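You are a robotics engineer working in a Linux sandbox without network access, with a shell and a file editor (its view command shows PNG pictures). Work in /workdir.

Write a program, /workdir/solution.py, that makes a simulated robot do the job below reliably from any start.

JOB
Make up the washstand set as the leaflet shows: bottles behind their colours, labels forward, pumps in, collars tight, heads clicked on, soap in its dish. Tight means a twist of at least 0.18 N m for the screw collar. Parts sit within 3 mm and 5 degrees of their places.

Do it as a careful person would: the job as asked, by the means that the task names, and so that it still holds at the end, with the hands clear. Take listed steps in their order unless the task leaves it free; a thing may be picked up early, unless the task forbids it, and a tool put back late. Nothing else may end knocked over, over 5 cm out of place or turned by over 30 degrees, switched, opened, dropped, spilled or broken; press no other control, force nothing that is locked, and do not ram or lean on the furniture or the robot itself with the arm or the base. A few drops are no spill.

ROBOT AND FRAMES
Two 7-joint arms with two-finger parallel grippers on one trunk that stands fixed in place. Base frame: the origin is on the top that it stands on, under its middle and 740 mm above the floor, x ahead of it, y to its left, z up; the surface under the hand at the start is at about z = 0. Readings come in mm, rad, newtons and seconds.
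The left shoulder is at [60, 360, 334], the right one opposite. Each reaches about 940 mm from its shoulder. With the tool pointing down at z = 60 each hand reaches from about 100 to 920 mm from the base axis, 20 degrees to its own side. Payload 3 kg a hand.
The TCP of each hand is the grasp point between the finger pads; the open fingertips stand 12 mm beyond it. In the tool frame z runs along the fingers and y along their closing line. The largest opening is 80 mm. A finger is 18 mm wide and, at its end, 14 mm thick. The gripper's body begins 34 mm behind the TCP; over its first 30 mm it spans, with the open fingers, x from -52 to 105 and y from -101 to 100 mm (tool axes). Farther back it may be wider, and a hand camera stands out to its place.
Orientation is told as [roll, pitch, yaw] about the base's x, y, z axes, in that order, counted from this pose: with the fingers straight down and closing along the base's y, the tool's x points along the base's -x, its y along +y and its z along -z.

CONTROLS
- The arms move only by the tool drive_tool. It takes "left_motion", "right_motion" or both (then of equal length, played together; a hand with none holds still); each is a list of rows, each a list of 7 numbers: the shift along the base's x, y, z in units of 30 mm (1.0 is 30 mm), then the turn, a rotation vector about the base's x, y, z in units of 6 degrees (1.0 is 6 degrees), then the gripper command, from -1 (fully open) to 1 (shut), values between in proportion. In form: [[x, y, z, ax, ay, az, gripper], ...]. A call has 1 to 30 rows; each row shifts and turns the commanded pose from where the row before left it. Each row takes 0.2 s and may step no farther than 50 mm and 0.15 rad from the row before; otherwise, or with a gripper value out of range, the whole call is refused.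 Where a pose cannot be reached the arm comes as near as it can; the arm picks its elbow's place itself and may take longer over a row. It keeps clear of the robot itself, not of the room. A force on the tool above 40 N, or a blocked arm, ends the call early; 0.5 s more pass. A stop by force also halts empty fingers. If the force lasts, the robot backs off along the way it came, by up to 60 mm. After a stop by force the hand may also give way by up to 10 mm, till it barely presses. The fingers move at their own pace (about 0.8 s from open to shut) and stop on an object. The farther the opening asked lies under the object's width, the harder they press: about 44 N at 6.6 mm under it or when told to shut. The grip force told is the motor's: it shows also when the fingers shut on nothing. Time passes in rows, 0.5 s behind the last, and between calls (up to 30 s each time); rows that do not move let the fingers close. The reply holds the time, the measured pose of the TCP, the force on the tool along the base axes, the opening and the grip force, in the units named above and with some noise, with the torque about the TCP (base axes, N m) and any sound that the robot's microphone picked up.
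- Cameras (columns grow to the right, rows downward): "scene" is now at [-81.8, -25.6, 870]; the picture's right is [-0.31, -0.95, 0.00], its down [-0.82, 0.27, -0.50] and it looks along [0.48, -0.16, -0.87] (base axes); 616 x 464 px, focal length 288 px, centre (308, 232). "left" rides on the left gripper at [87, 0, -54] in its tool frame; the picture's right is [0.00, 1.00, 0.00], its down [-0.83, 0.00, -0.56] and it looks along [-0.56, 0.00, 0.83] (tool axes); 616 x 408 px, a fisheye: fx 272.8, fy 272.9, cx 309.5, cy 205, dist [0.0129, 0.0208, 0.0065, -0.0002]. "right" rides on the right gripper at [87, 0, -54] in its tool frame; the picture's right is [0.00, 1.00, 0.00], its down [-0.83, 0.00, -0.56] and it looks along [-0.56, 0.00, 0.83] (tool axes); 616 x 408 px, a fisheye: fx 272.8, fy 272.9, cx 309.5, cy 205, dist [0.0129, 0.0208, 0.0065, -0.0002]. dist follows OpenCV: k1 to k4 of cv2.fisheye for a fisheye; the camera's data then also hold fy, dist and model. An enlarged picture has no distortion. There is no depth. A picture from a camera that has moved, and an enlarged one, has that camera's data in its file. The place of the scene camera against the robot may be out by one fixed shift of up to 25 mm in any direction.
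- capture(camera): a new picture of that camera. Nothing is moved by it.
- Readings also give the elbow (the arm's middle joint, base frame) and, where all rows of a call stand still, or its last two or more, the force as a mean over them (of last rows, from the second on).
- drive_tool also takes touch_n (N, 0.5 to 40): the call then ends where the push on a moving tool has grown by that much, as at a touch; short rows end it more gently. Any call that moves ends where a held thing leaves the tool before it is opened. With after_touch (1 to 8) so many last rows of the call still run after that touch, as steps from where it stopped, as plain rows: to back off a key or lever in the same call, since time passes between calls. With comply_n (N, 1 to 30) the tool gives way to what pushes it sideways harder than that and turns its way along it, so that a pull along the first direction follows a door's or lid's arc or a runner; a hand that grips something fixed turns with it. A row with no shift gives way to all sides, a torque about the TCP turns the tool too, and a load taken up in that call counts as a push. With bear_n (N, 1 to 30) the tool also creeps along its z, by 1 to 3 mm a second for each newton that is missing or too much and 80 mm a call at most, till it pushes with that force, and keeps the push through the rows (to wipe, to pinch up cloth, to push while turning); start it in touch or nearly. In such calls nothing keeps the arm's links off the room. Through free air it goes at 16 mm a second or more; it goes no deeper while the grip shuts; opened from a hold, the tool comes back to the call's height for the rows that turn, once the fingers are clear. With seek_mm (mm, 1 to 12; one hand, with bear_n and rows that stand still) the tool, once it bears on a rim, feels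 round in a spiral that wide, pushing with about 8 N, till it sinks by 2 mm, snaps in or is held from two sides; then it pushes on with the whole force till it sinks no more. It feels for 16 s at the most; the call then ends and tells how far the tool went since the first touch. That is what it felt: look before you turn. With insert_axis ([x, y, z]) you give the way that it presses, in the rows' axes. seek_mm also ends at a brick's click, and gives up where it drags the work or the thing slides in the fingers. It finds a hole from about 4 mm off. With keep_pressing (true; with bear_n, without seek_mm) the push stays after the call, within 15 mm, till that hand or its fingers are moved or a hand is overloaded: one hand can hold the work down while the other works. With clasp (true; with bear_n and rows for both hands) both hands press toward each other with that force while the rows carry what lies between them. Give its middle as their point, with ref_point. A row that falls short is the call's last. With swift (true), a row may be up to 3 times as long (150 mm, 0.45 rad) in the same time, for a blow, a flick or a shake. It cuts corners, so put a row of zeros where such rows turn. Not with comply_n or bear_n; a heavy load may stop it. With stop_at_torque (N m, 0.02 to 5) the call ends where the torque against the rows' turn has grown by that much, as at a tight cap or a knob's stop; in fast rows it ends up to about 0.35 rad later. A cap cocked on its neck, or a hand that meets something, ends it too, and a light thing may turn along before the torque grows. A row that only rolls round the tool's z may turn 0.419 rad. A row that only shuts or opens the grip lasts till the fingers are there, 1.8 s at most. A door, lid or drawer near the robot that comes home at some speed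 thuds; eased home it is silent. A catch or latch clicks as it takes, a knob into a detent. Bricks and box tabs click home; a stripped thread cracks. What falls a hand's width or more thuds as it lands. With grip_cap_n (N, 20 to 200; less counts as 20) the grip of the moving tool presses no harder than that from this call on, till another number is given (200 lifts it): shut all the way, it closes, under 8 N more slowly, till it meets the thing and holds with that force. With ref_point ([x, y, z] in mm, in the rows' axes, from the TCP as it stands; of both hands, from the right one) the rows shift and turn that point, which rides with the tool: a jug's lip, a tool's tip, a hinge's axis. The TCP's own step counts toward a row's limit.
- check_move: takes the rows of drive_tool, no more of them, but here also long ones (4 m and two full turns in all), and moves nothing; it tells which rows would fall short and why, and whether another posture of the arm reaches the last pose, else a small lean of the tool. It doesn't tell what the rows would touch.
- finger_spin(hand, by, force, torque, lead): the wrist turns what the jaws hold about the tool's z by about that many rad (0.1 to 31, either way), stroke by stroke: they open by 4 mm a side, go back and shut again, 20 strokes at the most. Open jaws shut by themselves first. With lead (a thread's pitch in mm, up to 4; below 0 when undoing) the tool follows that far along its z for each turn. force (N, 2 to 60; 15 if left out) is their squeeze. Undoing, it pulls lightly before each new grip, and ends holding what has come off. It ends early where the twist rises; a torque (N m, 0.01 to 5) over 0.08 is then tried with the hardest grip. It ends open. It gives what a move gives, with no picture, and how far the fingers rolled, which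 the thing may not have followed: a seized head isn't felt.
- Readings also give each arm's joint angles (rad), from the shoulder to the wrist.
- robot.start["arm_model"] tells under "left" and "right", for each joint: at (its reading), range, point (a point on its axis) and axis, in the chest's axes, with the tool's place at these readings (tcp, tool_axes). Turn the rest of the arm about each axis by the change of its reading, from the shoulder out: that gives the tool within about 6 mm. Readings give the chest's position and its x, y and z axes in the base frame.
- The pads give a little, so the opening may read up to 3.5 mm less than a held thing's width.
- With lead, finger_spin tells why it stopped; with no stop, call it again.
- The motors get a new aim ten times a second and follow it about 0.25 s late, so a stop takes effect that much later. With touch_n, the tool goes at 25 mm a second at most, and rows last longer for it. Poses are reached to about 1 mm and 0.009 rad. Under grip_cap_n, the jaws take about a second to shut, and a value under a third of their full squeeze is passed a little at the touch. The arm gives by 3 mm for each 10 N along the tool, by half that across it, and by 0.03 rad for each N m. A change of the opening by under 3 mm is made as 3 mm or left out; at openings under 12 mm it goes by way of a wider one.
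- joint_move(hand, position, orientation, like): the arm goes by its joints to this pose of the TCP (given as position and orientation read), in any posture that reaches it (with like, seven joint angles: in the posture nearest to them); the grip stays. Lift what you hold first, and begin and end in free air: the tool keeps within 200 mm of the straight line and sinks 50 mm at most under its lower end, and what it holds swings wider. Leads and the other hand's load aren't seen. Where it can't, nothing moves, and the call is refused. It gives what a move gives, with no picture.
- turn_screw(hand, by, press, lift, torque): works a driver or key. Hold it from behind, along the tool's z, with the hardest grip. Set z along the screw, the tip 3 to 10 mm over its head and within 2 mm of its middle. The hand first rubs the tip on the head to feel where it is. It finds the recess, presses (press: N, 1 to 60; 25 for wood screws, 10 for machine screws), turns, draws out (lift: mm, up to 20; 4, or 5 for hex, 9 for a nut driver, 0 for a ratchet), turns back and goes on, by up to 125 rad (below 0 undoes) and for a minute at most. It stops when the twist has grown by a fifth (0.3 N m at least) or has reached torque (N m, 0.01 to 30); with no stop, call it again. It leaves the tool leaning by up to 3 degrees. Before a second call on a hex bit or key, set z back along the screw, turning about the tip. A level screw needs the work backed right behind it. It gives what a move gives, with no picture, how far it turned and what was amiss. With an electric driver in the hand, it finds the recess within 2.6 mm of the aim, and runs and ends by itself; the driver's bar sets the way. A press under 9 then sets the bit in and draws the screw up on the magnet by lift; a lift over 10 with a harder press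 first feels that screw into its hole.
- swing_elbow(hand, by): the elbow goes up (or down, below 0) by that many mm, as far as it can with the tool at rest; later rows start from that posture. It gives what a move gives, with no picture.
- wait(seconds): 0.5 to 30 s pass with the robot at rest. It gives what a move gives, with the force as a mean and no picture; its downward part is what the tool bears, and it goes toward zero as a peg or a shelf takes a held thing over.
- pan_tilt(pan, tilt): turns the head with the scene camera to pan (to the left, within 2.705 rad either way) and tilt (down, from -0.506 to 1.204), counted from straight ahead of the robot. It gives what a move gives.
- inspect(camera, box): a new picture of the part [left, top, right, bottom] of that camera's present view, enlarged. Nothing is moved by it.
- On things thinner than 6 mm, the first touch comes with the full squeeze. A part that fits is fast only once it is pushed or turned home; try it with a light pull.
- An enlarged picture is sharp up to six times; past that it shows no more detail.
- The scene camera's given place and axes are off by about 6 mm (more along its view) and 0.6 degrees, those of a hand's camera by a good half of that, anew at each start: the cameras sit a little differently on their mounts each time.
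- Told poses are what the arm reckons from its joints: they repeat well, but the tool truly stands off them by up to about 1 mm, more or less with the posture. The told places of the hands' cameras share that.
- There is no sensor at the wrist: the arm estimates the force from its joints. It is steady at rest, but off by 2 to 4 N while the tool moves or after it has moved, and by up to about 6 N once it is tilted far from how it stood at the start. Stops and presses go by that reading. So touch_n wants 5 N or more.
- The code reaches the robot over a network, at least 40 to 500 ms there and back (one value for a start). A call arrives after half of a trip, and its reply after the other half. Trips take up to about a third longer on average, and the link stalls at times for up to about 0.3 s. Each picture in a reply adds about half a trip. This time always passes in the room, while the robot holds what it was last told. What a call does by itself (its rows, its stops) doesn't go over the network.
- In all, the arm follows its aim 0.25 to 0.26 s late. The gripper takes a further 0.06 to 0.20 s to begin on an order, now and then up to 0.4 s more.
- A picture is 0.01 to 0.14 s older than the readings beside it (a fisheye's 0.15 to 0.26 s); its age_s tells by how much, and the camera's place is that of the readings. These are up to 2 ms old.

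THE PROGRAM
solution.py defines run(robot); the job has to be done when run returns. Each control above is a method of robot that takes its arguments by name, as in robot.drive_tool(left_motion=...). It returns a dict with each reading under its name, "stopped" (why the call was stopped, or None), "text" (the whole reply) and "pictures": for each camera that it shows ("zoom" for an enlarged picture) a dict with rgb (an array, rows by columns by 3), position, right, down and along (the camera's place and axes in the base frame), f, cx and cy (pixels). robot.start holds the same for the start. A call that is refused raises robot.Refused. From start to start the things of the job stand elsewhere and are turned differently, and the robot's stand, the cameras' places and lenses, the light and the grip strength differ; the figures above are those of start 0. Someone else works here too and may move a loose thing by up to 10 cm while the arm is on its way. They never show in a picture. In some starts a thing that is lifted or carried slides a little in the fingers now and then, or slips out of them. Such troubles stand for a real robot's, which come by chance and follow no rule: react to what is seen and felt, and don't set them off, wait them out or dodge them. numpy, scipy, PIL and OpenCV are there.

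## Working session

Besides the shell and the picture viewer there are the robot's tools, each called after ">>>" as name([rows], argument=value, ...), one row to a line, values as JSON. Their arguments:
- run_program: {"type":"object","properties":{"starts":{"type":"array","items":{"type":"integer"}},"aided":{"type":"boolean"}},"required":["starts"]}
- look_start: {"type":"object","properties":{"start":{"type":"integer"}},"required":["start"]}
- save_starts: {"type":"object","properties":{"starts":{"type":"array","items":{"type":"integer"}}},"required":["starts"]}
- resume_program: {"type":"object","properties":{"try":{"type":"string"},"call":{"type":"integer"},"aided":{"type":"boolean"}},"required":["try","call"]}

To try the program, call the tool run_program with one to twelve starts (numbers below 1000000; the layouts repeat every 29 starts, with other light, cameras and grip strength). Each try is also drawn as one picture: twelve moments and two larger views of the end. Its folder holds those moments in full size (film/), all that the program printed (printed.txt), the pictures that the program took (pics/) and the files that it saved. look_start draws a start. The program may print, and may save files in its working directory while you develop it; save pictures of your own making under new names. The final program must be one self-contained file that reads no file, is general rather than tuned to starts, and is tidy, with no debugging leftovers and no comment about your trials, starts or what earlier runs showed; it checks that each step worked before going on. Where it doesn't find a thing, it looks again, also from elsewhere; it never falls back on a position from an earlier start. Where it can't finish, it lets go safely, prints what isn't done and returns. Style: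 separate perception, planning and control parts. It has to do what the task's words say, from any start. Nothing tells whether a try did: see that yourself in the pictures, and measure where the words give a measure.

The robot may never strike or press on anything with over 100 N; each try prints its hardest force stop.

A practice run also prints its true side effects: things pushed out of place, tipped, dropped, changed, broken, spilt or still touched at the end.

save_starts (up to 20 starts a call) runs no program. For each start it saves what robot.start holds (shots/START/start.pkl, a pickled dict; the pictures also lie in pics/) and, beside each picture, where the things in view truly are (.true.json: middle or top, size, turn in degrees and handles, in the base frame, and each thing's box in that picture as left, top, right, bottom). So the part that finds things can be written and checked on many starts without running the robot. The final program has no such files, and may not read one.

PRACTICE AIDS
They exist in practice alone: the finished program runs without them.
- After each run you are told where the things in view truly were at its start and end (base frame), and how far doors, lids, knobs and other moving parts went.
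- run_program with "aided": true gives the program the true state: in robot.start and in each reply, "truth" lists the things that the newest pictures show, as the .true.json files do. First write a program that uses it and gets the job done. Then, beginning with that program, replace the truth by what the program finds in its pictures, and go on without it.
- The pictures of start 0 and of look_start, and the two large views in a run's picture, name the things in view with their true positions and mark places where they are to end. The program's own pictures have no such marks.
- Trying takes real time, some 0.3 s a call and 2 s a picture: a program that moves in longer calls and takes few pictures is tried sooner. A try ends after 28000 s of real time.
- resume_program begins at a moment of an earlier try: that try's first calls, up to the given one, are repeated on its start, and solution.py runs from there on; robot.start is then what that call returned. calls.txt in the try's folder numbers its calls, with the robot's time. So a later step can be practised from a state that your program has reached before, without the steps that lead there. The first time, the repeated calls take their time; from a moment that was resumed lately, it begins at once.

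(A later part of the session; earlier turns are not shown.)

```bash
cd /workdir; cat src/p5_control.py; cat src/p1b_models.py
```

```text
# ======================================================================================
# Control
# ======================================================================================

TWIST = 0.33                 # N m: well over the asked twist, as the arm only estimates it


def told_pose(reading, hand):
    rotation = Rotation.from_euler('xyz', reading[hand + '_orientation']).as_matrix() @ TOOL_DOWN
    return make_pose(reading[hand + '_position'], rotation)


def rows_between(start, goal, step, opening):
    """drive_tool's rows for a straight move in steps of at most so many mm."""
    shift = goal[:3, 3] - start[:3, 3]
    twist = rotation_vector(goal[:3, :3] @ start[:3, :3].T)
    count = int(max(1, np.ceil(np.linalg.norm(shift) / step), np.ceil(np.linalg.norm(twist) / 0.13)))
    grip = np.clip(1 - opening / 40, -1, 1)
    return [[float(value) for value in (*shift / count / 30, *twist / count / (6 * DEG), grip)]] * count


def park_left_arm(robot):
    """Lifts the left hand straight up, then draws it in high above the work. Tells where it ends."""
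    start = told_pose(robot.start, 'left')
    lifted, parked = start.copy(), start.copy()
    lifted[2, 3] = max(start[2, 3], 420)
    parked[:3, 3] = LEFT_SHOULDER + 350 * unit((start[:3, 3] - LEFT_SHOULDER) * (1, 1, 0)) + 366 * UP
    rows = rows_between(start, lifted, 35, 80) + rows_between(lifted, parked, 35, 80)
    for first in range(0, len(rows), 30):
        reply = robot.drive_tool(left_motion=rows[first:first + 30])
    return make_pose(reply['left_position'])


class Arm:
    """Moves the right arm, takes pictures with its camera and keeps the newest readings."""

    def __init__(self, robot, calibration):
        self.robot, self.calibration = robot, calibration
        self.reading = dict(robot.start)
        self.lens = {key: value for key, value in robot.start['pictures']['right'].items() if key != 'rgb'}
        self.aim = self.tool         # the commanded pose
        self.opening = 80.0          # the commanded opening
        self.snaps = 0               # so many have been heard

    @property
    def tool(self):
        return told_pose(self.reading, 'right')

    @property
    def joints(self):
        return np.array(self.reading['right_joint angles'])

    @property
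    def width(self):
        return self.reading['right_grip_width']

    def call(self, control, **arguments):
        try:
            reply = getattr(self.robot, control)(**arguments)
        except self.robot.Refused as refusal:
            raise Trouble(f'{control} was refused: {refusal}') from None
        self.reading.update(reply)
        self.snaps += 'snap' in reply['text']
        return reply

    def trace(self, poses, step=35, **options):
        """Moves the tool through the poses in straight lines. Tells whether it got through with no stop."""
        legs = list(zip([self.aim, *poses], [*poses, poses[-1]]))
        rows = [row for start, goal in legs for row in rows_between(start, goal, step, self.opening)]
        for first in range(0, len(rows), 30):
            reply = self.call('drive_tool', right_motion=rows[first:first + 30], **options)
            if reply['stopped']:
                self.aim = self.tool
                if ('force on the tool' if 'touch_n' in options else 'torque grew') not in reply['stopped']:
                    raise Trouble(f'the move was stopped: {reply["stopped"]}')
                return False
        self.aim = poses[-1]
        return True

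    def glide(self, goal, step=35):
        """Moves the tool in a straight line through free air."""
        self.trace([goal], step)
        if distances(self.tool, goal) > 12:
            self.aim = self.tool
            raise Trouble('the arm fell short')

    def feel(self, goal, step=3, force=7):
        """Moves the tool slowly in a straight line. Tells whether it touched something on the way."""
        return not self.trace([goal], step, touch_n=force)

    def settle(self, goal):
        """Glides to a pose and takes out what the arm then stands off it."""
        self.glide(goal)
        miss = goal[:3, 3] - self.tool[:3, 3]
        if np.linalg.norm(miss[:2]) > 0.5:
            self.glide(shifted(goal, miss))

    def grip(self, opening, **options):
        """Sets the fingers. Once they have let go of something, the commanded pose is taken from the readings."""
        held, self.opening = self.opening == 0, opening
        self.call('drive_tool', right_motion=rows_between(self.aim, self.aim, 1, opening), **options)
        if held and opening:
            self.aim = self.tool

    def swing(self, joints):
        """Goes by the joints to a posture. If the robot finds no way for that, the tool is led along the same path."""
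        path = arm_frames(np.linspace(self.joints, joints, 7))[0][1:]
        goal = path[-1]
        orientation = Rotation.from_matrix(goal[:3, :3] @ TOOL_DOWN).as_euler('xyz')
        try:
            stopped = self.call('joint_move', hand='right', position=goal[:3, 3].tolist(),
                                orientation=orientation.tolist(), like=joints.tolist())['stopped']
        except Trouble:
            stopped = not self.trace(list(path), step=20)
        self.aim = goal
        if stopped or distances(self.tool, goal) > 12:
            self.aim = self.tool
            raise Trouble(f'the arm was stopped: {stopped}') if stopped else NoWay('the arm fell short')

    def follow(self, route):
        """Swings through the postures of a route, in pieces so short that the tool's path stays known.

        If the arm falls short, it goes back the way it came.
        """
        passed = []
        try:
            for start, goal in zip(route, route[1:]):
                ends = arm_frames(np.linspace(start, goal, 3))[0][:, :3, 3]
                bulge = np.linalg.norm(ends[1] - (ends[0] + ends[2]) / 2)
                if abs(goal - start).max() > 0.004:
                    for joints in np.linspace(start, goal, 2 + int(np.sqrt(bulge / 35)))[1:]:
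                        passed.append(self.joints)
                        self.swing(joints)
        except NoWay:
            for joints in reversed(passed):
                self.swing(joints)
            raise

    def as_picture(self, data):
        return Picture(data, self.calibration, (self.tool, hand_screens(self.width)))

    def capture(self):
        return self.as_picture(self.call('capture', camera='right')['pictures']['right'])

    def zoom(self, points, margin):
        """An enlarged picture of the points, with so many mm around them."""
        camera = self.tool @ CAMERA_IN_TOOL @ self.calibration.mount
        local = place(inverse(camera), points)
        pixels = to_pixels(self.lens, local)
        middle = (pixels.min(0) + pixels.max(0)) / 2
        half = np.ptp(pixels, axis=0).max() / 2 + margin * self.lens['f'] / np.linalg.norm(local, axis=1).min()
        half = np.clip(half, 40, 200)
        middle = np.clip(middle, half, np.array([616, 408]) - half)
        box_ = [int(value) for value in (*middle - half, *middle + half)]
        return self.as_picture(self.call('inspect', camera='right', box=box_)['pictures']['zoom'])


def screw_down(arm, tight, grasp, angle, height, ease):
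    """Turns a collar clockwise stroke by stroke, from a height above its tight pose.

    The open fingers are round the collar before and after. The squeeze is so light that they slip before the
    thread comes to harm. With ease, the collar is first turned back by a stroke. Tells whether the twist, which
    is only estimated, has ended several strokes in a row, and whether the thread's whole length was turned.
    """
    def hand(above, turned):
        return raised(tight, above) @ flat_pose(0, 0, 0, -turned) @ grasp

    def arc(start, end):
        return np.linspace(start, end, 2 + int(abs(end - start) / 0.125))[1:]

    if ease:
        arm.trace([hand(height, turned) for turned in arc(0, angle)])
        arm.grip(0, grip_cap_n=42)
        arm.trace([hand(height, turned) for turned in arc(angle, 0)])
        arm.grip(44)
    thread = 2 * np.pi * (min(height + 1.3, COLLAR_LOOSE - COLLAR_TIGHT - 0.2)) / THREAD_PITCH + ease * angle
    total = stops = 0
    while True:
        turns = np.arange(0, min(angle, 40 * DEG), 2 * DEG) if stops else np.r_[0, arc(0, angle)]
        heights = np.maximum(0, height - THREAD_PITCH * turns / (2 * np.pi))
        arm.grip(0, grip_cap_n=np.interp(total - thread, (2 * np.pi, 5 * np.pi), (27, 42)))
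        if not 28 < arm.width < 35:
            raise (Gone if arm.width < 26 else Trouble)('the grip missed the collar')
        through = arm.trace([hand(*pair) for pair in zip(heights[1:], turns[1:])], stop_at_torque=TWIST)
        turned = wrap(heading_of(hand(0, 0)) - heading_of(arm.tool))
        height, total = np.interp(turned, turns, heights), total + max(turned, 5 * DEG)
        stops = 0 if through else stops + 1
        dbg_stroke(arm, tight, total, turned, through, hand(height, turned))
        arm.grip(44)
        if stops >= (3 if total > thread else 7) or total > thread + 7 * np.pi:
            return stops >= 3, total > thread
        arm.trace([hand(height, back) for back in arc(turned, 0)])


def push_home(arm):
    """Pushes the held head down ever harder till a step after its snap, and takes the load off again.

    The arm gives aside under the load, which would cock the head, so each step takes that out. If the robot
    stops the slow push, quick ones follow along the same line.
    """
    def ease():
        if not arm.reading['stopped']:
            arm.trace([raised(start, arm.tool[2, 3] - start[2, 3])], step=4)
    start, deepest, snaps = arm.tool, arm.aim, arm.snaps
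    with suppress(Trouble):
        last = False
        while not last and start[2, 3] - deepest[2, 3] < 28:
            last = arm.snaps > snaps
            deepest = shifted(arm.aim, (start - arm.tool)[:3, 3] * (1, 1, 0) - 2 * UP)
            arm.trace([deepest, deepest])
            dbg_push(arm, start, deepest)
    for step in (3, 5):
        if arm.snaps == snaps:
            ease()
            with suppress(Trouble):
                arm.trace([shifted(start, 1.3 * (deepest - start)[:3, 3])], step)
            dbg_push(arm, start, deepest)
    ease()


def rounded_square(half, radius, z):
    quarter = np.linspace(0, np.pi / 2, 7)
    arc = np.stack([half - radius * (1 - np.cos(quarter)), half - radius * (1 - np.sin(quarter)), np.full(7, z)], 1)
    return np.vstack([arc @ turn(2, k * np.pi / 2).T for k in range(4)])


def finger_boxes(opening, margin=0.0):
    half, grow = opening / 2, np.array([[-margin], [margin]])
    return [np.sort(extent * (1, side, 1), 0) + grow for side in (-1, 1) for extent in (
        box(9.5, (half, half + 15), (-6, 12)),
        box(10, (half + 4, half + 21), (-18, -6)),
        box(10.5, (half + 10, half + 27), (-34, -18)))]


# The hand without its fingers, in the tool frame: body, block, camera on its stalk, cable and knob.
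HAND_BOXES = [box(21, 102, (-60, -34)), box(24, 104, (-112, -60)), box((-52, 0), 19, (-82, -43)),
              box((0, 80), 6, (-98, -64)), box((76, 100), 14, (-82, -46)), box((76, 109), 14, (-72, -57)),
              box(8, (0, 104), (-126, -112)), box(26, (-91, 0), (-158, -112))]
WRIST_DRUMS = [box(33, 1, (-108, -85)), box(45, 1, (-300, -108))]      # round about the tool's axis


def hand_screens(opening):
    """What of the hand hides things from its own camera."""
    return finger_boxes(opening, 1.3) + [box((-30, 22), 105, (-110, -33))]


# The caddy's front is its -y side; so are a bottle's label and a head's spout.
BOTTLE_COLOURS = ('yellow', 'green', 'purple')
POCKET_X, POCKET_Y, POCKET_FLOOR = (-80.0, 0.0, 80.0), 35.4, 12.0
MARK_Y, BLOCK_TOP, LEDGE_TOP = -2.0, 36.0, 18.2
DISH = np.array([0.0, -45.0, 12.0])
STAND_HOLES, STAND_TOP = (-60.0, 0.0, 60.0), 124.0
NECK_TOP = 113.0             # this and the next heights count from the bottle's foot
COLLAR_LOOSE, COLLAR_TIGHT = 107.5, 100.0
HEAD_HOME = 135.0
THREAD_PITCH = 2.9

CADDY = Shape(
    pieces=[], boxes=[box(122, (-6.3, 73), (0, BLOCK_TOP)), box(122, (-73, -6.3), (0, LEDGE_TOP))],
    creases=np.vstack([rectangle(0, 33.35, 122, 39.65, BLOCK_TOP)[1:], rectangle(0, -49, 122, 24, LEDGE_TOP)[[0, 1, 3]],
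                       rectangle(*DISH[:2], 34.65, 23.7, LEDGE_TOP),
                       *[rectangle(x, POCKET_Y, 28.2, 28.2, BLOCK_TOP) for x in POCKET_X]]))
BOTTLE = Shape(
    pieces=[np.vstack([rounded_square(*level) for level in (
        (22, 1, 0), (24.8, 2.5, 1.5), (26, 3.6, 5), (26, 3.6, 83.5), (24.9, 3.6, 88), (21, 3.6, 93))]),
        lathe((11.9, 93), (11.9, NECK_TOP))],
    boxes=[box(26, 26, (0, 91)), box(12, 12, (91, NECK_TOP))], creases=loop(ring(8.9, NECK_TOP)))
INSERT = Shape(
    pieces=[lathe((12.15, 0), (12.15, 2.6)), lathe((7, 2.6), (7, 14.5), (6, 15.5)), lathe((4, 15.5), (4, 32.6), (3.1, 33.9)),
            lathe((7.8, 0), (7.8, -34.5), (2.65, -48)), lathe((2.65, -48), (2.65, -105))],
    boxes=[box(12, 12, (0, 2.6)), box(7, 7, (-45, 15.5)), box(4, 4, (-105, 34))])
COLLAR = Shape(pieces=[lathe((15.85, 0), (15.95, 18.4))], boxes=[box(15, 15, (0, 18.4))],
               creases=np.vstack([loop(ring(7.8, 18.4)), loop(ring(13.3, 0))]))
HEAD = Shape(
    pieces=[lathe((7.9, 0), (7.9, 11.8)), lathe((12.35, 11.8), (12.85, 12.3), (12.85, 22), (12.35, 22.7), (6, 23.7)),
            tube((0, 0, 17.8), (0, -31, 17.8), 3.3), tube((0, -30, 18.3), (0, -34.8, 13.6), 3)],
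    boxes=[box(7.8, 7.8, (0, 12)), box(12, 12, (12, 24)), box(3.3, (-36, 0), (12, 21))])
SOAP = Shape(pieces=[rounded_box(31.05, 20.1, 0, 23.8, 5.2)], boxes=[box(31, 20, (0, 24))])
STAND = Shape([], [box(100, 40, (0, 10)), box(100, 18, (0, STAND_TOP))])
LEAFLET = Shape(
    pieces=[], boxes=[box(208, 95 * (1 - level / 8), (33 * level - 33, 33 * level - 1)) for level in range(1, 8)],
    creases=loop([(-210, -96.5, 0), (210, -96.5, 0), (210, 0, 265), (-210, 0, 265)]),
    skin=np.vstack([sheet((-210, -97, 0), (420, 0, 0), (0, 96, 265), (16, 7)),
                    sheet((-210, 97, 0), (420, 0, 0), (0, -96, 265), (40, 20))]))
WALL = Shape([], [box(380, (70, 72), (0, 700))])      # a bound for the wall behind the leaflet, in its frame
MAST = Shape([], [box(42, 42, (0, 80)), box((-110, 74), 29, (75, 104))]
             + [box((-24 - z / 8, 26 - z / 9), 16 + z / 60, (z, z + 100)) for z in range(100, 900, 100)])
ARM_FOOT = Shape([], [box((-155, 0), 97, (0, 40)), box((-140, 0), 75, (0, 140)), box(72, 72, (0, 400))])
ARM_FOOT.skin = np.vstack([box_skin(extent, 18) for extent in ARM_FOOT.boxes[:2]]
                          + [ring(73 if z < 150 else 64, z, 28) for z in range(0, 400, 15)])
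PARKED_HAND = Shape([], [box(125, 125, (-20, 300))])


ALL_ROUND = range(0, 360, 15)
LEANS = (-30, -20, -10, 0, 10, 20, 27, 34, 41, 48, 54)      # degrees; above 0 the camera's side of the hand rises
HOVER = 55                   # the hand looks from so far above its grasp


@dataclass(eq=False)
class Kind:
    """How parts of one sort look, lie and may be gripped."""
    name: str
    shape: Shape
    colours: tuple
    number: int              # of each colour
    spots: list              # it is searched for as a spot at such a height and of such a radius
    grip_height: float       # of the pads' middle on the upright part
    tip_floor: float         # the fingertips stay above this height on it
    grips: list              # on it: the hand's heading (degrees), width, y of the pads' middle, cost
    holds: list              # on a fallen part: the pads' middle, their closing line, width
    downs: list              # the directions of it that can point down when it rests, the usual one first
    symmetry: int            # the part fits its place after a turn by this many degrees; 0: after any
    look_alike: int          # its outline is the same after a turn by this many degrees; 0: after any
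    squeeze: float           # N
    rights: int = 0          # let go with a tilt of up to so many degrees, it falls onto its foot
    bore: float = 0.0        # the radius of the opening in its foot
    leans: tuple = LEANS     # of the hand on the upright part
    lift: float = HOVER      # it is taken up straight by so many mm


BOTTLES = Kind(
    'bottle', BOTTLE, BOTTLE_COLOURS, number=1, spots=[(60, 28)], grip_height=82, tip_floor=72,
    grips=[(heading, 52, 0, 0) for heading in (0, 90, 180, 270)],
    holds=[(height * UP, line, 52) for height in (80, 50, 20) for line in np.eye(3)[:2]],
    downs=[-UP, (1, 0, 0)], symmetry=360, look_alike=90, squeeze=26, rights=5)
INSERTS = Kind(
    'pump', INSERT, ('pale',), number=3, spots=[(17, 16), (108, 14)], grip_height=13.5, tip_floor=4.2,
    grips=[(heading, 14, 0, 0) for heading in ALL_ROUND],
    holds=[(17.5 * UP, (0, 1, 0), 14), (-19 * UP, (0, 1, 0), 15.6)],
    downs=[(1, 0, -0.09), -UP], symmetry=0, look_alike=0, squeeze=24, leans=LEANS[:-1], lift=120)
COLLARS = Kind(
    'collar', COLLAR, ('black',), number=3, spots=[(17, 16)], grip_height=15, tip_floor=3.5,
    grips=[(heading, 32, 0, 0) for heading in ALL_ROUND],
    holds=[(12 * UP, line, 32) for line in ring(1, 0, 12)[:6]] + [(9.2 * UP, UP, 18.4)],
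    downs=[-UP, UP, (1, 0, 0)], symmetry=0, look_alike=0, squeeze=22, rights=35, bore=13.3)
HEADS = Kind(
    'head', HEAD, ('black',), number=3, spots=COLLARS.spots, grip_height=17, tip_floor=3.5,
    grips=[(side + off, 25.4, 0, (off / 25) ** 2) for side in (90, 270) for off in range(-36, 37, 12)]
    + [(side, 49, -11.7, 8) for side in (0, 180)],
    holds=[((0, -11.7, 15), (0, 1, 0), 49), (17 * UP, (1, 0, 0), 25.4), (11.85 * UP, UP, 23.7)],
    downs=[-UP, UP, (0, -0.47, -0.88), (0.96, -0.28, 0), (-0.96, -0.28, 0), (0.88, -0.28, -0.37), (-0.88, -0.28, -0.37)],
    symmetry=360, look_alike=360, squeeze=48, rights=15, bore=4.2)
SOAPS = Kind(
    'soap', SOAP, ('pink',), number=1, spots=[(17, 24)], grip_height=20, tip_floor=11,
    grips=[(side, 62, y, abs(y) / 4) for side in (90, 270) for y in (-8, -4, 0, 4, 8)]
    + [(side, 40, 0, 0) for side in (0, 180)],
    holds=[(14 * UP, (1, 0, 0), 62), (11.9 * UP, UP, 23.8)],
    downs=[-UP, (0, 1, 0)], symmetry=180, look_alike=180, squeeze=20, rights=25, leans=(-25, -15, -6, -3) + LEANS)


@dataclass(eq=False)
class Thing:
    name: str
    shape: Shape
    pose: np.ndarray
    colour: str = None
    kind: Kind = None
    seated: bool = False     # it is in its place in the set
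    fast: bool = False       # it is screwed tight or clicked on
    front_known: bool = True

    @property
    def corners(self):
        return place(self.pose, box_corners(self.shape.bounds))

    @property
    def middle(self):
        return place(self.pose, self.shape.middle)

    @property
    def floor(self):
        return place(self.pose, np.vstack(self.shape.pieces))[:, 2].min()

    @property
    def upright(self):
        return tilt_of(self.pose) < 20 * DEG

    @property
    def screen(self):
        return self.pose, self.shape.boxes
```

```bash
cd /workdir; cat src/p3_find.py
```

```text
CELL = 4.0
TABLE = np.stack(np.meshgrid(np.arange(-120, 880, CELL), np.arange(-840, 300, CELL), indexing='ij'), -1)
ON_TABLE = (30, 30, 0.01, 1e-4, 1e-4, 0.3)       # the slack of a thing that stands on the table


def table_points(height):
    return np.dstack([TABLE, np.full(TABLE.shape[:2], height)]).reshape(-1, 3)


def patch(x, y):
    """Points all over a rectangle, given by its spans."""
    (left, near), (right, far) = box(x, y, 0)[:, :2]
    return sheet((left, near), np.array((right - left, 0)), np.array((0, far - near)), (2, 2))


def wood_tints(pictures):
    """The usual tints of the table, from the stretch before the arm where most of it is bare."""
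    points = table_points(0)[::7]
    points = points[(abs(points[:, 0] - 330) < 230) & (abs(points[:, 1] + 280) < 330)]
    return np.median(np.vstack([read(tints(picture.rgb), picture.project(points[picture.shows(points)])[None])[0]
                                for picture in pictures if picture.shows(points).any()]), 0)


def plan_views(pictures, colours, height, blockers=()):
    """Maps of the table: how like each colour a place at this height looks in the pictures that show it."""
    points = table_points(height)
    sums, weights = np.zeros((len(colours),) + TABLE.shape[:2]), 1e-9
    for picture in pictures:
        sights = points - picture.eye
        weight = picture.shows(points, blockers) * (sights[:, 2] / (sights ** 2).sum(1)) ** 2 * 1e5
        weight, pixels = weight.reshape(TABLE.shape[:2]), picture.project(points).reshape(TABLE.shape)
        sums += [weight * read(picture.map(colour), pixels) for colour in colours]
        weights += weight
    return (sums / weights).astype(np.float32)


def match_pattern(terms, angles):
    """The flat pose at which a pattern suits best, and how well. Its terms are (map, points, weight)."""
    half = int(max(np.linalg.norm(points, axis=1).max() for _, points, _ in terms) / CELL) + 1
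    best = (-np.inf, None)
    for angle in angles:
        score = 0
        for chart, points, weight in terms:
            cells = np.round(points @ turn(2, angle)[:2, :2].T / CELL).astype(int) + half
            kernel = np.zeros((2 * half + 1,) * 2, np.float32)
            np.add.at(kernel, tuple(cells.T), weight / len(points))
            score = score + cv2.filter2D(chart, -1, kernel, borderType=cv2.BORDER_CONSTANT)
        if score.max() > best[0]:
            best = (score.max(), flat_pose(*TABLE.reshape(-1, 2)[score.argmax()], 0, angle))
    return best


def find_leaflet(pictures, blockers):
    """The leaflet, by its pale foot edge with wood before it and on both sides."""
    pale, wood = plan_views(pictures, ('pale', 'wood'), 0, blockers)
    sides = np.vstack([patch((-250, -216), (-20, 12)), patch((216, 250), (-20, 12))])
    score, pose = match_pattern([(pale - wood, patch(208, (2, 22)), 1), (wood - pale, patch(208, (-22, -2)), 1),
                                 (wood - pale, sides, 0.6)], np.arange(-180, 30, 3) * DEG)
    pose = pose @ flat_pose(0, 96.5)
    return score / 2.6, fit_pose(pictures, LEAFLET, 'pale', pose, ON_TABLE, blockers, COARSE).pose


def find_caddy(pictures, blockers):
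    """The caddy, as a pale slab on the wood with a row of coloured marks across its middle."""
    pale, *marks = plan_views(pictures, ('pale',) + BOTTLE_COLOURS, 30, blockers)
    around = np.vstack([patch(140, (80, 92)), patch(140, (-92, -80)), patch((128, 140), 80), patch((-140, -128), 80)])
    row = np.vstack([patch((x - 20, x + 20), 4) for x in POCKET_X])
    score, pose = match_pattern([(pale, patch(120, 70), 1), (pale, around, -1), (sum(marks), row, 1)],
                                np.arange(0, 180, 4) * DEG)
    fits = [fit_pose(pictures, CADDY, 'pale', pose @ flat_pose(0, 0, 0, way), ON_TABLE, blockers, COARSE + FINE[:2])
            for way in (0, np.pi)]
    return score / 2, max(fits, key=lambda fit: fit.sharp).pose


def find_stand(pictures, blockers):
    """The pumps' stand, by the row of pale pump tops on its wooden beam."""
    pale, wood = plan_views(pictures, ('pale', 'wood'), STAND_TOP + 4, blockers)
    tops = np.vstack([patch((x - 8, x + 8), 8) for x in STAND_HOLES])
    between = np.vstack([patch((x - 8, x + 8), 14) for x in (-86, -30, 30, 86)])
    score, pose = match_pattern([(pale, tops, 1), (wood - pale, between, 0.5)], np.arange(0, 180, 4) * DEG)
    return score / 1.5, pose


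def on_caddy(points, things):
    caddy = next(thing for thing in things if thing.shape is CADDY)
    return (abs(place(inverse(caddy.pose), points)[..., :2]) < CADDY.bounds[1, :2]).all(-1)


def level_at(point, caddy):
    """About how high the surface is that a part at this point of the table rests on."""
    x, y, _ = place(inverse(caddy.pose), point)
    if not on_caddy(point, [caddy]):
        return 0.0
    in_pocket = max(abs(x - np.array(POCKET_X)).min(), abs(y - POCKET_Y)) < 16
    return BLOCK_TOP if y > MARK_Y and not in_pocket else (POCKET_FLOOR + LEDGE_TOP) / 2


def find_spots(pictures, colour, height, radius, things):
    """Places where something of this colour and size may lie outside the known things, the likeliest first.

    It lies on the table or, unless it is as pale as that, on the caddy.
    """
    def blurred(chart, reach):
        return cv2.GaussianBlur(chart, (0, 0), reach / CELL)
    screens = [thing.screen for thing in things if thing.shape is not CADDY or colour == 'pale']
    own, wood = plan_views(pictures, (colour, 'wood'), height, screens)
    ground = np.maximum(wood, on_caddy(table_points(0), things).reshape(wood.shape), dtype=np.float32)
    peaks = (blurred(own, 0.55 * radius) - blurred(own, 2 * radius)) * ramp(blurred(ground, 3 * radius), 0.1, 0.6)
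    highest = cv2.dilate(peaks, np.ones((2 * int(radius / CELL) + 1,) * 2))
    cells = np.flatnonzero((peaks == highest) & (peaks > 0.07))
    cells = cells[np.argsort(-peaks.flat[cells])]
    return table_points(height)[cells]


def find_bare_table(pictures, things):
    """Places amid the things where nothing but the table's wood is seen for some way around."""
    wood = plan_views(pictures, ('wood',), 0, [thing.screen for thing in things])[0]
    amid = np.zeros(wood.shape, np.uint8)
    cells = np.array([(thing.pose[:2, 3] - TABLE[0, 0]) / CELL for thing in things], np.int32)
    cv2.fillConvexPoly(amid, cv2.convexHull(cells[:, ::-1].copy()), 1)
    bare = cv2.erode(cv2.blur(wood, (5, 5)), np.ones((17, 17))) * amid
    return TABLE[::4, ::4][bare[::4, ::4] > 0.5]


def is_there(pictures, part):
    """Whether wide pictures show a part's colour at its place, or don't show that place at all."""
    bulk = place(part.pose, part.shape.bulk)[None]
    readings = [max(picture.likeness(shade, bulk)[0] for shade in SHADES.get(part.colour, [part.colour]))
                for picture in pictures if picture.shows(bulk)[0]]
    return not readings or np.mean(readings) > 0.4


def mark_colours(pictures, caddy):
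    """The colour of the mark before each pocket."""
    def likeness(colour, x):
        mark = place(caddy.pose, sheet((x - 18, MARK_Y - 2, BLOCK_TOP), np.array((36, 0, 0)), np.array((0, 4, 0)), (4, 4)))
        return sum(picture.likeness(colour, mark).mean() for picture in pictures if picture.shows(mark).all())
    return max(itertools.permutations(BOTTLE_COLOURS), key=lambda order: sum(map(likeness, order, POCKET_X)))


def side_patch(bottle, side, heights=(42, 60)):
    """Points on a side of a bottle, counted from its front on round, and the way that this side faces."""
    pose = bottle.pose @ flat_pose(0, 0, 0, side * np.pi / 2)
    points = sheet((-15, -26, heights[0]), np.array((30, 0, 0)), np.ptp(heights) * UP, (4, 4))
    return place(pose, points), -pose[:3, 1]


def label_signs(pictures, bottle, blockers):
    """For each side of a bottle, how much it looks labelled (nan: not seen)."""
    signs = np.full(4, np.nan)
    for side in range(4):
        (label, normal), (plain, _), readings = side_patch(bottle, side), side_patch(bottle, side, (80, 84)), []
        for picture in pictures:
            facing, shown = unit(picture.eye - label.mean(0)) @ normal, picture.shows(label, blockers)
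            body = picture.likeness(bottle.colour, plain).mean()
            if facing > 0.2 and shown.mean() > 0.5 and body > 0.6:
                readings.append((body - picture.likeness(bottle.colour, label[shown]).mean(), facing))
        if readings:
            values, weights = zip(*readings)
            signs[side] = np.average(values, weights=weights)
    return signs


def label_side(signs):
    """The side that bears the label, or None while that is open."""
    labelled, plain = np.flatnonzero(signs > 0.55), np.flatnonzero(signs < 0.25)
    if len(labelled) == 1:
        return labelled[0]
    return 6 - plain.sum() if len(plain) == 3 else None


def resting_slack(kind, pose, height=1.0, tilt=0.01):
    """How far a part that rests on something may be from where it is thought to be."""
    if abs(pose[2, 2]) < 0.9999:
        return 20, 20, height, tilt, tilt, 0.4
    return 20, 20, height, 0.003, 0.003, 0.3 if kind.look_alike else 1e-4


def shows_bore(picture, kind, pose):
    """Whether the dark opening in a part's foot is seen, as it would be if the part lay upside down at this pose."""
    inside, rim = (read(picture.map('rgb'), picture.project(place(pose, ring(kind.bore + step, 0)))[None])[0].mean(1)
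                   for step in (-1.8, 1.3))
    return np.median((rim + 6) / (inside + 6)) > 1.7


def identify(pictures, kinds, colour, spot, level, blockers):
    """The kind and the fit that best explain what is seen at a spot, resting about at a level.

    The usual ways to rest are preferred. From above, only its bore tells that a part is upside down.
    """
    def guesses(kind, down):
        rest, sight = kind.shape.resting(down), spot - first.eye
        for angle in np.arange(0, (kind.look_alike or 1) if abs(down[2]) == 1 else 360, 15) * DEG:
            pose = flat_pose(0, 0, level + 4 * (kind is HEADS and down[2] == -1), angle) @ rest
            bulk = place(pose, kind.shape.bulk)
            pose = shifted(pose, spot + sight * (bulk[2] - spot[2]) / sight[2] - bulk)
            yield slid_onto(first, kind.shape, colour, pose, 9 + kind.shape.radius / 2)

    first, best = pictures[0], (-np.inf, None, Fit(None))
    for choice, count in ((np.s_[:1], 4), (np.s_[1:2], 4), (np.s_[2:], 8)):
        for kind in kinds:
            tries = sorted((guess for down in kind.downs[choice] for guess in guesses(kind, down)),
                           key=lambda guess: -guess[0])
            for _, pose in tries[:count]:
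                slack = resting_slack(kind, pose, 0.3 if kind is BOTTLES and not level else 3, 0.1)
                fit = fit_pose(pictures, kind.shape, colour, pose, slack, blockers, COARSE[2:] + FINE)
                merit = fit.score - 0.06 * bool(choice.start)
                if pose[2, 2] < -0.9:
                    merit += 0.25 if fit.sharp > 0.7 and shows_bore(first, kind, fit.pose) else -0.25
                best = max(best, (merit, kind, fit), key=lambda entry: entry[0])
        if best[0] > 0.75 and best[2].sharp > 0.85 and (choice.start or not best[1].bore):
            break
    return best[1:]


def fit_resting(picture, part, blockers):
    """Fits a loose part anew. If it doesn't suit as it was thought to rest, it may be propped up on something."""
    fits = []
    for slack in (resting_slack(part.kind, part.pose), (20, 20, 4, 0.15, 0.15, 0.3)):
        fits.append(fit_pose([picture], part.shape, part.colour, part.pose, slack, blockers, COARSE[1:] + FINE))
        if fits[0].sharp > 0.75:
            break
    return fits[-1] if fits[-1].sharp > max(0.85, fits[0].sharp + 0.15) else fits[0]


def fit_held(picture, part, grasp, blockers):
    """Fits a part in the fingers, which may have slid or swivelled between the pads since the grasp."""
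    tool, pads = picture.hand[0], PAD_DEPTH * UP
    across = tool[:3, 1]
    level = unit(np.cross(across, UP))
    axes = np.stack([level, across, np.cross(level, across)], 1)
    slack = (0.8, 0.6, 2, 1.5 * DEG, 3 * DEG, (8 if part.kind is HEADS else 1.5) * DEG)
    best = (-np.inf, None)
    for slide, swivel in itertools.product((0, 4, 8, 13, 20), (0, -4, 4, -9, 9, -15, 15, -24, 24)):
        pose = raised(tool @ make_pose(pads, turn(1, swivel * DEG)) @ make_pose(-pads) @ inverse(grasp), -slide)
        fit = fit_pose([picture], part.shape, part.colour, pose, slack, blockers, COARSE[3:] + FINE, axes,
                       place(inverse(pose) @ tool, pads))
        merit = fit.sharp + 0.3 * fit.score - 0.005 * (slide + abs(swivel))
        best = max(best, (merit, fit), key=lambda pair: pair[0])
        if best[0] > 1.12:
            break
    return best[1]


class Scene:
    """What is known to be on the table."""

    def __init__(self):
        self.things = [Thing('mast', MAST, np.eye(4))]
        self.foot = self.add('arm foot', ARM_FOOT, flat_pose(*SHOULDER[:2]))
        self.add('arm foot', ARM_FOOT, flat_pose(*LEFT_SHOULDER[:2]))
        self.stand = None
        self.bare = None         # places on the table where a part can be put down
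        self.barred = []         # tool poses that have let the arm down

    def add(self, *arguments):
        self.things.append(Thing(*arguments))
        return self.things[-1]

    def others(self, *left_out):
        return [thing for thing in self.things if thing not in left_out]

    def screens(self, *left_out):
        return [thing.screen for thing in self.others(*left_out)]

    def fixed(self):
        return [thing for thing in self.things if thing.seated or not thing.kind]

    def missing(self, kind, colour):
        """So many parts of a kind and colour are yet to be found."""
        return kind.number - sum(thing.kind is kind and thing.colour == colour for thing in self.things)

    def add_part(self, kind, colour, pose):
        return self.add(f'{colour} bottle' if kind is BOTTLES else kind.name, kind.shape, pose, colour, kind)

    def holes(self):
        """The poses of pumps in the stand."""
        return [self.stand.pose @ flat_pose(x, 0, STAND_TOP) for x in STAND_HOLES]

    def part_at(self, point, *left_out):
        """The part that stands or lies at a point of the table, if there is one."""
        for part in self.others(*left_out):
            if part.kind and np.linalg.norm((place(part.pose, part.shape.skin) - point)[:, :2], axis=1).min() < 9:
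                return part
        return None

    def loose(self, kind, colour=None):
        return [thing for thing in self.things
                if thing.kind is kind and not thing.seated and colour in (None, thing.colour)]
```

```bash
cd /workdir; sed -n 1,330p src/p4_plan.py
```

```text
# ======================================================================================
# Planning
# ======================================================================================

SHOULDER, LEFT_SHOULDER = np.array([[60.0, -360.0, 334.0], [60.0, 360.0, 334.0]])
JOINT_RANGE = np.array([[-2.862, -1.728, -2.862, 0.105, -2.862, -0.576, -3.648],
                        [2.862, 1.728, 2.862, 3.037, 2.862, 3.124, 2.077]])
JOINT_RESERVE = np.array([0.1, 0.1, 0.1, 0.02, 0.1, 0.08, 0.08])
PAD_DEPTH = 3.0              # the pads' middle lies this far beyond the TCP
FOOT_ROOM = 23.0             # the robot refuses to bring its hand nearer than this to the arm's foot
FAR = 60.0                   # clearances beyond this count alike


def azimuth_of(points):
    return np.arctan2(points[..., 1] - SHOULDER[1], points[..., 0] - SHOULDER[0])


def radius_of(points):
    return np.linalg.norm(points[..., :2] - SHOULDER[:2], axis=-1)


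def heading_of(tool):
    return np.arctan2(-tool[..., 0, 1], tool[..., 1, 1])


def distances(tools, tool):
    """How far tool poses are from one pose, in mm; a turn counts by what it does to the hand's ends."""
    return np.linalg.norm((tools - tool)[..., :3, :], axis=-2) @ (100, 100, 0, 1)


def arm_frames(joints):
    """The tool's pose, the elbow, the wrist and the wrist's bending axis for rows of joint angles."""
    q1, q2, q3, q4, q5, q6, q7 = joints.T
    upper_arm = turn(2, q1) @ turn(1, q2) @ turn(2, q3)
    forearm = upper_arm @ turn(1, q4)
    hand = forearm @ turn(2, q5) @ turn(1, q6)
    elbow = SHOULDER + upper_arm @ (82.5, 0, 316)
    wrist = elbow + forearm @ (-82.5, 0, 384)
    return make_pose(wrist + hand @ (-88, 0, 207), hand @ turn(2, q7)), elbow, wrist, hand[..., 1]


def own_gaps(joints):
    """How much room the forearm and the hand leave to the arm's own shoulder and column."""
    tools, elbow, wrist, axis = arm_frames(joints)
    hinge = 72 * turn(2, joints[:, 0])[:, :, 1]
    shoulder = SHOULDER + np.stack([hinge, -hinge] + [0 * hinge - drop * UP for drop in (0, 80, 160)])
    balls = [(0.75 * wrist + 0.25 * elbow + 80 * axis, 104), (wrist + 60 * axis, 143), (wrist - 45 * axis, 124)]
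    balls += [(tools[:, :3] @ (*centre, 1), reach) for centre, reach in (
        ((0, 0, -215), 146), ((0, 75, -75), 144), ((0, -75, -75), 144), ((90, 0, -65), 134))]
    return np.min([np.linalg.norm(shoulder - centre, axis=2).min(0) - reach for centre, reach in balls], 0)


def postures(tools):
    """For each tool pose the easiest joint angles that reach it, and how strained they are (inf: none do).

    The last joint is tried all over its range; the other six then follow in closed form.
    """
    if len(tools) > 300:
        return tuple(map(np.concatenate, zip(*map(postures, np.array_split(tools, 2)))))
    tip, middle = tools[:, :3, 3], JOINT_RANGE.mean(0)
    q7 = (azimuth_of(tip) - heading_of(tools))[:, None] + np.tile(np.arange(-180, 180, 6) * DEG, 2)
    branch = np.repeat((1, -1), q7.shape[1] // 2)
    hand = tools[:, None, :3, :3] @ turn(2, -q7)
    span = tip[:, None] - hand @ (-88, 0, 207) - SHOULDER
    upper, lower = np.hypot(82.5, 316), np.hypot(82.5, 384)
    with np.errstate(invalid='ignore'):
        q4 = (np.arccos(((span ** 2).sum(2) - upper ** 2 - lower ** 2) / (2 * upper * lower))
              + np.arctan2(82.5, 316) + np.arctan2(82.5, 384))
        in_forearm = turn(1, -q4) @ (82.5, 0, 316) + (-82.5, 0, 384)
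        x, y, z = np.einsum('nkij,nki->jnk', hand, span)
        q6 = branch * np.arccos(in_forearm[..., 2] / np.hypot(x, z)) - np.arctan2(x, z)
        q5 = np.arctan2(0, in_forearm[..., 0]) - np.arctan2(y, x * np.cos(q6) + z * np.sin(q6))
        arm = hand @ turn(1, -q6) @ turn(2, -q5) @ turn(1, -q4)
        side = np.where(arm[..., 2, 0] > 0, -1, 1)
        q1 = np.arctan2(side * arm[..., 1, 2], side * arm[..., 0, 2])
        q2 = side * np.arccos(np.clip(arm[..., 2, 2], -1, 1))
        q3 = np.arctan2(side * arm[..., 2, 1], -side * arm[..., 2, 0])
        joints = middle + wrap(np.stack([q1, q2, q3, q4, q5, q6, q7], -1) - middle)
        spare = np.minimum(joints - JOINT_RANGE[0], JOINT_RANGE[1] - joints) / JOINT_RESERVE
        strain = (2 * ramp(spare, 4, 1).sum(2) + 0.4 * q3 ** 2 + joints[..., 4] ** 2
                  + 20 * ramp((arm @ (82.5, 0, 316))[..., 2], 200, 0))
        strain[~(spare > 1).all(2)] = np.inf
    live = np.isfinite(strain)
    room = own_gaps(joints[live])
    strain[live] += np.where(room > 2, 2 * ramp(room, 30, 0), np.inf)
    rows, best = np.arange(len(tools)), strain.argmin(1)
    return np.nan_to_num(joints[rows, best]), strain[rows, best]


def box_gaps(tools, boxes, points, as_drums=False, far=FAR):
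    """For each tool pose, the least distance from the boxes that ride on it to the points."""
    gaps = np.full(len(tools), far)
    boxes = np.array(boxes, np.float32)
    low, high = boxes[:, 0].min(0) - far, boxes[:, 1].max(0) + far
    for index, tool in enumerate(tools):
        local = ((points - tool[:3, 3]) @ tool[:3, :3]).astype(np.float32)
        if as_drums:
            local[:, 0], local[:, 1] = np.hypot(local[:, 0], local[:, 1]), 0
        local = local[((local > low) & (local < high)).all(1)]
        if len(local):
            beyond = np.maximum(boxes[:, 0, None] - local, local - boxes[:, 1, None])
            distances = np.linalg.norm(np.maximum(beyond, 0), axis=2) + np.minimum(beyond.max(2), 0)
            gaps[index] = min(far, distances.min())
    return gaps


def forearm_gaps(joints, points):
    """For each posture, the least distance to the points from the wrist's hub, a drum, and from the forearm."""
    def squares(centres):
        return (centres ** 2).sum(1)[:, None] + (points ** 2).sum(1) - 2 * centres @ points.T
    _, elbow, wrist, axis = arm_frames(joints)
    hub = wrist + 33 * axis
    along = axis @ points.T - (hub * axis).sum(1)[:, None]
    beyond = np.maximum([np.sqrt(abs(squares(hub) - along ** 2)) - 55, abs(along) - 92], 0)
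    gaps = [np.hypot(*beyond).min(1, initial=FAR), hub[:, 2] - 55 * np.hypot(*axis.T[:2]) - 92 * abs(axis[:, 2])]
    for share, aside in ((0.3, 60), (0.3, -40), (0.6, 20), (0.6, -20)):
        centres = wrist + share * (elbow - wrist) + aside * axis
        gaps += [np.sqrt(squares(centres).min(1, initial=1e6)) - 66, centres[:, 2] - 66]
    return np.min(gaps, 0)


def table_gaps(tools, boxes):
    corners = np.vstack([box_corners(extent) for extent in boxes])
    return (tools[:, 2, :3] @ corners.T).min(1) + tools[:, 2, 3]


class Obstacles:
    """The things that the arm has to miss. Hosts are those that the fingers work on; way is how the hand rises."""

    def __init__(self, scene, without=None, hosts=(), way=UP):
        def skins(group):
            return np.vstack([place(thing.pose, thing.shape.skin) for thing in group])
        self.all, self.foreign = skins(scene.others(without)), skins(scene.others(without, *hosts))
        self.tall = self.all[(self.all[:, 2] > 90) & (radius_of(self.all) > 110)]
        self.foot, self.barred, self.way = skins([scene.foot]), scene.barred, way

    def clearance(self, tools, joints, opening, load=None):
        """The least gap from fingers, hand, forearm and load (its grasp and boxes) to anything."""
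        if not len(tools):
            return np.zeros(0)
        low, high = tools[:, :3, 3].min(0), tools[:, :3, 3].max(0)

        def near(points, reach):
            return points[np.linalg.norm(points - np.clip(points, low, high), axis=1) < reach + FAR]
        fingers = finger_boxes(opening)
        gaps = [box_gaps(tools, fingers, near(self.foreign, 80)), table_gaps(tools, fingers) + 3,
                box_gaps(tools, HAND_BOXES, near(self.all, 180)), table_gaps(tools, HAND_BOXES),
                box_gaps(tools, HAND_BOXES, near(self.foot, 180), far=FAR + FOOT_ROOM) - FOOT_ROOM,
                box_gaps(tools, WRIST_DRUMS, near(self.tall, 300), as_drums=True)]
        if load:
            carried = tools @ inverse(load[0])
            gaps += [box_gaps(carried, load[1], near(self.foreign, 140)), table_gaps(carried, load[1])]
        return np.min(gaps + [forearm_gaps(joints, near(self.tall, 480))], 0)

    def costs(self, tools, opening, rises=(0,), least=2.5):
        """How awkward each tool pose is, also when lifted by the rises; inf where it can't be had."""
        costs = np.zeros(len(tools))
        for rise in rises:
            live = np.flatnonzero(np.isfinite(costs))
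            lifted = shifted(tools[live], rise * self.way)
            joints, strain = postures(lifted)
            gaps, reached = np.zeros(len(live)), np.isfinite(strain)
            gaps[reached] = self.clearance(lifted[reached], joints[reached], opening)
            for tool in self.barred:
                strain += 15 * ramp(distances(lifted, tool), 110, 30)
            costs[live] = np.where(gaps > least, np.maximum(costs[live], strain + 30 / np.maximum(gaps, 1)), np.inf)
        return costs


@dataclass
class Grasps:
    """Ways to hold a part. Those of one family are alike once the part is in its place."""
    poses: np.ndarray        # the tool in the part's frame
    widths: np.ndarray
    families: np.ndarray
    costs: np.ndarray


def tip_drop(lean):
    """How far the fingertips reach below the pads' middle at a lean in degrees."""
    return 9 * np.cos(lean * DEG) + 9.5 * abs(np.sin(lean * DEG))


def grasps_of(kind, cramped=False):
    """The grasps on a standing part, or the wider choice for one that is hard to get at."""
    grips, leans, depths, offsets = kind.grips, kind.leans, (0,), (0,)
    if cramped:
        leans, depths, offsets = range(-32, 57, 3), (0, 4), (-7, 7)
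        if not kind.look_alike:
            grips = [(heading + aside, *rest) for heading, *rest in grips for aside in (-5, 0, 5)]
    spout = np.vstack([tube((0, -y, 17.8), (0, -y - 1, 17.8), 3.3) for y in range(13, 36, 3)])
    rows, families = [], {}
    for (heading, width, y, cost), lean, depth, offset in itertools.product(grips, leans, depths, offsets):
        rotation = tool_rotation(heading * DEG, lean * DEG)
        pads = (0, y, max(kind.grip_height, kind.tip_floor + tip_drop(lean))) + offset * turn(2, heading * DEG)[:, 0]
        pose = make_pose(pads - (PAD_DEPTH + depth) * rotation[:, 2], rotation)
        if kind is HEADS and y == 0 and box_gaps(pose[None], finger_boxes(width), spout)[0] < 1:
            continue
        mirrored = kind.symmetry == 180 and heading >= 180
        family = (heading % kind.symmetry if kind.symmetry else 0, -y if mirrored else y, lean, depth, offset)
        rows.append((pose, width, families.setdefault(family, len(families)), cost + (lean / 18) ** 2 + depth / 2))
    return Grasps(*map(np.array, zip(*rows)))


def fallen_grasps(part):
    """The grasps on a part that has fallen over, with the fingers closing on the level and clear of its floor."""
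    axis, rows = part.pose[:3, 2], []
    for point, line, width in part.kind.holds:
        across = part.pose[:3, :3] @ line
        if abs(across[2]) > 0.72:
            continue
        if abs(axis[2]) < 0.7 and not line[2]:
            across = np.cross(axis, UP)
        for side, lean in itertools.product((0, np.pi), range(-35, 56, 5)):
            rotation, pads = tool_rotation(np.arctan2(-across[0], across[1]) + side, lean * DEG), place(part.pose, point)
            pads[2] = max(pads[2], max(part.floor, 0) + 0.5 + tip_drop(lean))
            tool = make_pose(pads - PAD_DEPTH * rotation[:, 2], rotation)
            rows.append((inverse(part.pose) @ tool, width, 0, (lean / 30) ** 2))
    return Grasps(*map(np.array, zip(*rows)))


def grasp_costs(obstacles, grasps, pose, play, rises, wanted=None):
    """The cost of each grasp on a part at this pose, with the fingers so much wider than the part."""
    tools = pose @ grasps.poses
    usable = np.full(len(tools), True) if wanted is None else wanted
    costs = np.full(len(tools), np.inf)
    for width in set(grasps.widths[usable]):
        group = usable & (grasps.widths == width)
        costs[group] = obstacles.costs(tools[group], min(80, width + play), rises)
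    return costs


def best_pairs(grasps, picks, puts):
    """(cost, grasp to pick with, grasp to put down with) for each family, the cheapest first."""
    pairs = []
    for family in set(grasps.families):
        members = np.flatnonzero(grasps.families == family)
        pick, put = members[picks[members].argmin()], members[puts[members].argmin()]
        pairs.append((picks[pick] + puts[put] + grasps.costs[pick], pick, put))
    return sorted(pair for pair in pairs if np.isfinite(pair[0]))


def routes_over(start, goal):
    """The straight way between two postures, then ways that pass ever higher over the table."""
    yield [start, goal]
    for height, reach in itertools.product((155, 225, 265, 315, 370, 430), (700, 430)):
        overs = arm_frames(np.array([start, goal]))[0]
        overs[:, 2, 3] = np.maximum(overs[:, 2, 3], height)
        radii, outward = radius_of(overs[:, :3, 3]), turn(2, azimuth_of(overs[:, :3, 3]))[:, :, 0]
        overs[:, :3, 3] -= np.maximum(radii - reach, 0)[:, None] * outward
        for _ in range(5):
            joints, strain = postures(overs)
            overs[:, :3, 3] += 25 * (strain > 3)[:, None] * outward
        if np.isfinite(strain).all():
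            yield [start, *joints, goal]


def search_route(is_free, start, goal):
    """A way between two postures from two random trees that grow toward easy postures and toward each other."""
    random = np.random.default_rng(0)
    azimuths = random.uniform(-1.5, 1.7, 300)
    easy, strain = postures(np.array([
        make_pose(place(flat_pose(*SHOULDER[:2], 0, azimuth), random.uniform((280, 0, 100), (600, 0, 450))),
                  tool_rotation(random.uniform(-np.pi, np.pi), random.uniform(-0.4, 0.4))) for azimuth in azimuths]))
    trees = [[[start]], [[goal]]]        # a node is the whole way to it
    for index, target in enumerate(easy[strain < 4]):
        own, other = trees[index % 2], trees[1 - index % 2]
        for _ in range(4):
            way = min(own, key=lambda way: np.linalg.norm(way[-1] - target))
            step = way[-1] + random.uniform(0.15, 0.9) * unit(unit(target - way[-1]) + random.normal(0, 0.25, 7))
            if not is_free([way[-1], step]):
                break
            own.append(way + [step])
            rest = min(other, key=lambda way: np.linalg.norm(way[-1] - step))
            if is_free([step, rest[-1]]):
                route = own[-1] + rest[::-1]
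                return route[::-1] if index % 2 else route
    return None


def way_out(is_free, room, start):
    """Postures that lead out of a cramped one, by small random steps toward more room, height and ease."""
    def ease(joints):
        tools = arm_frames(joints)[0]
        return (np.minimum(room(tools, joints), 35) + 0.5 * np.minimum(own_gaps(joints), 35)
                + 0.25 * np.minimum(tools[:, 2, 3], 280) + 0.15 * np.minimum(radius_of(tools[:, :3, 3]), 360)
                - 40 * tools[:, 2, 2] - abs(joints[:, [2, 4]]) @ (5, 10))
    random, way, trend = np.random.default_rng(0), [start], np.zeros(7)
    for _ in range(30):
        steps = random.normal(0, 1, (40, 7)) * random.uniform(0.01, 0.1, (40, 1)) * (1, 1, 1, 1, 2, 2, 2)
        steps += random.uniform(0, 1.5, (40, 1)) * trend
        tries = np.clip(way[-1] + np.vstack([np.zeros(7), steps]), JOINT_RANGE[0] + 0.015, JOINT_RANGE[1] - 0.015)
        eases = ease(tries)
        best = next((index for index in np.argsort(-eases)[:6]
                     if eases[index] > eases[0] + 0.5 and is_free([way[-1], tries[index]])), None)
        trend = trend / 2 if best is None else tries[best] - way[-1]
        if best is not None:
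            way.append(tries[best])
    return way


def shortened(route, is_free):
    """The route without the postures that it can do without."""
    short = [0]
    while short[-1] < len(route) - 1:
        here = short[-1]
        fars = np.unique(np.geomspace(1, len(route) - 1 - here, 9).round().astype(int))[:0:-1] + here
        short.append(next((far for far in fars if is_free([route[here], route[far]])), here + 1))
    return [route[index] for index in short]


def plan_route(obstacles, start, goal, opening, load=None):
    """Postures that lead from the start posture to the goal posture, clear of the things and of the arm itself.

    If it can, the route passes over the height of a bottle, since a bottle may not be where it was seen.
    """
    def room(tools, joints):
        return obstacles.clearance(tools, joints, opening, load)
    start = np.clip(start, JOINT_RANGE[0] + 0.015, JOINT_RANGE[1] - 0.015)
    ends = np.array([start, goal])
    end_tools = arm_frames(ends)[0]
    end_gaps, own_room = room(end_tools, ends), min(0, own_gaps(ends).min() - 1)
    steepest = min(np.cos(50 * DEG), -end_tools[:, 2, 2].max() - 0.1)
    lowest = table_gaps(end_tools @ inverse(load[0]), load[1]) if load else end_tools[:, 2, 3] - 12
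    hang = (end_tools[:, 2, 3] - lowest).max()

    def is_free(route):
        samples = np.vstack([np.linspace(a, b, 2 + int((abs(b - a) / (*6 * [0.05], 0.15)).max()))
```

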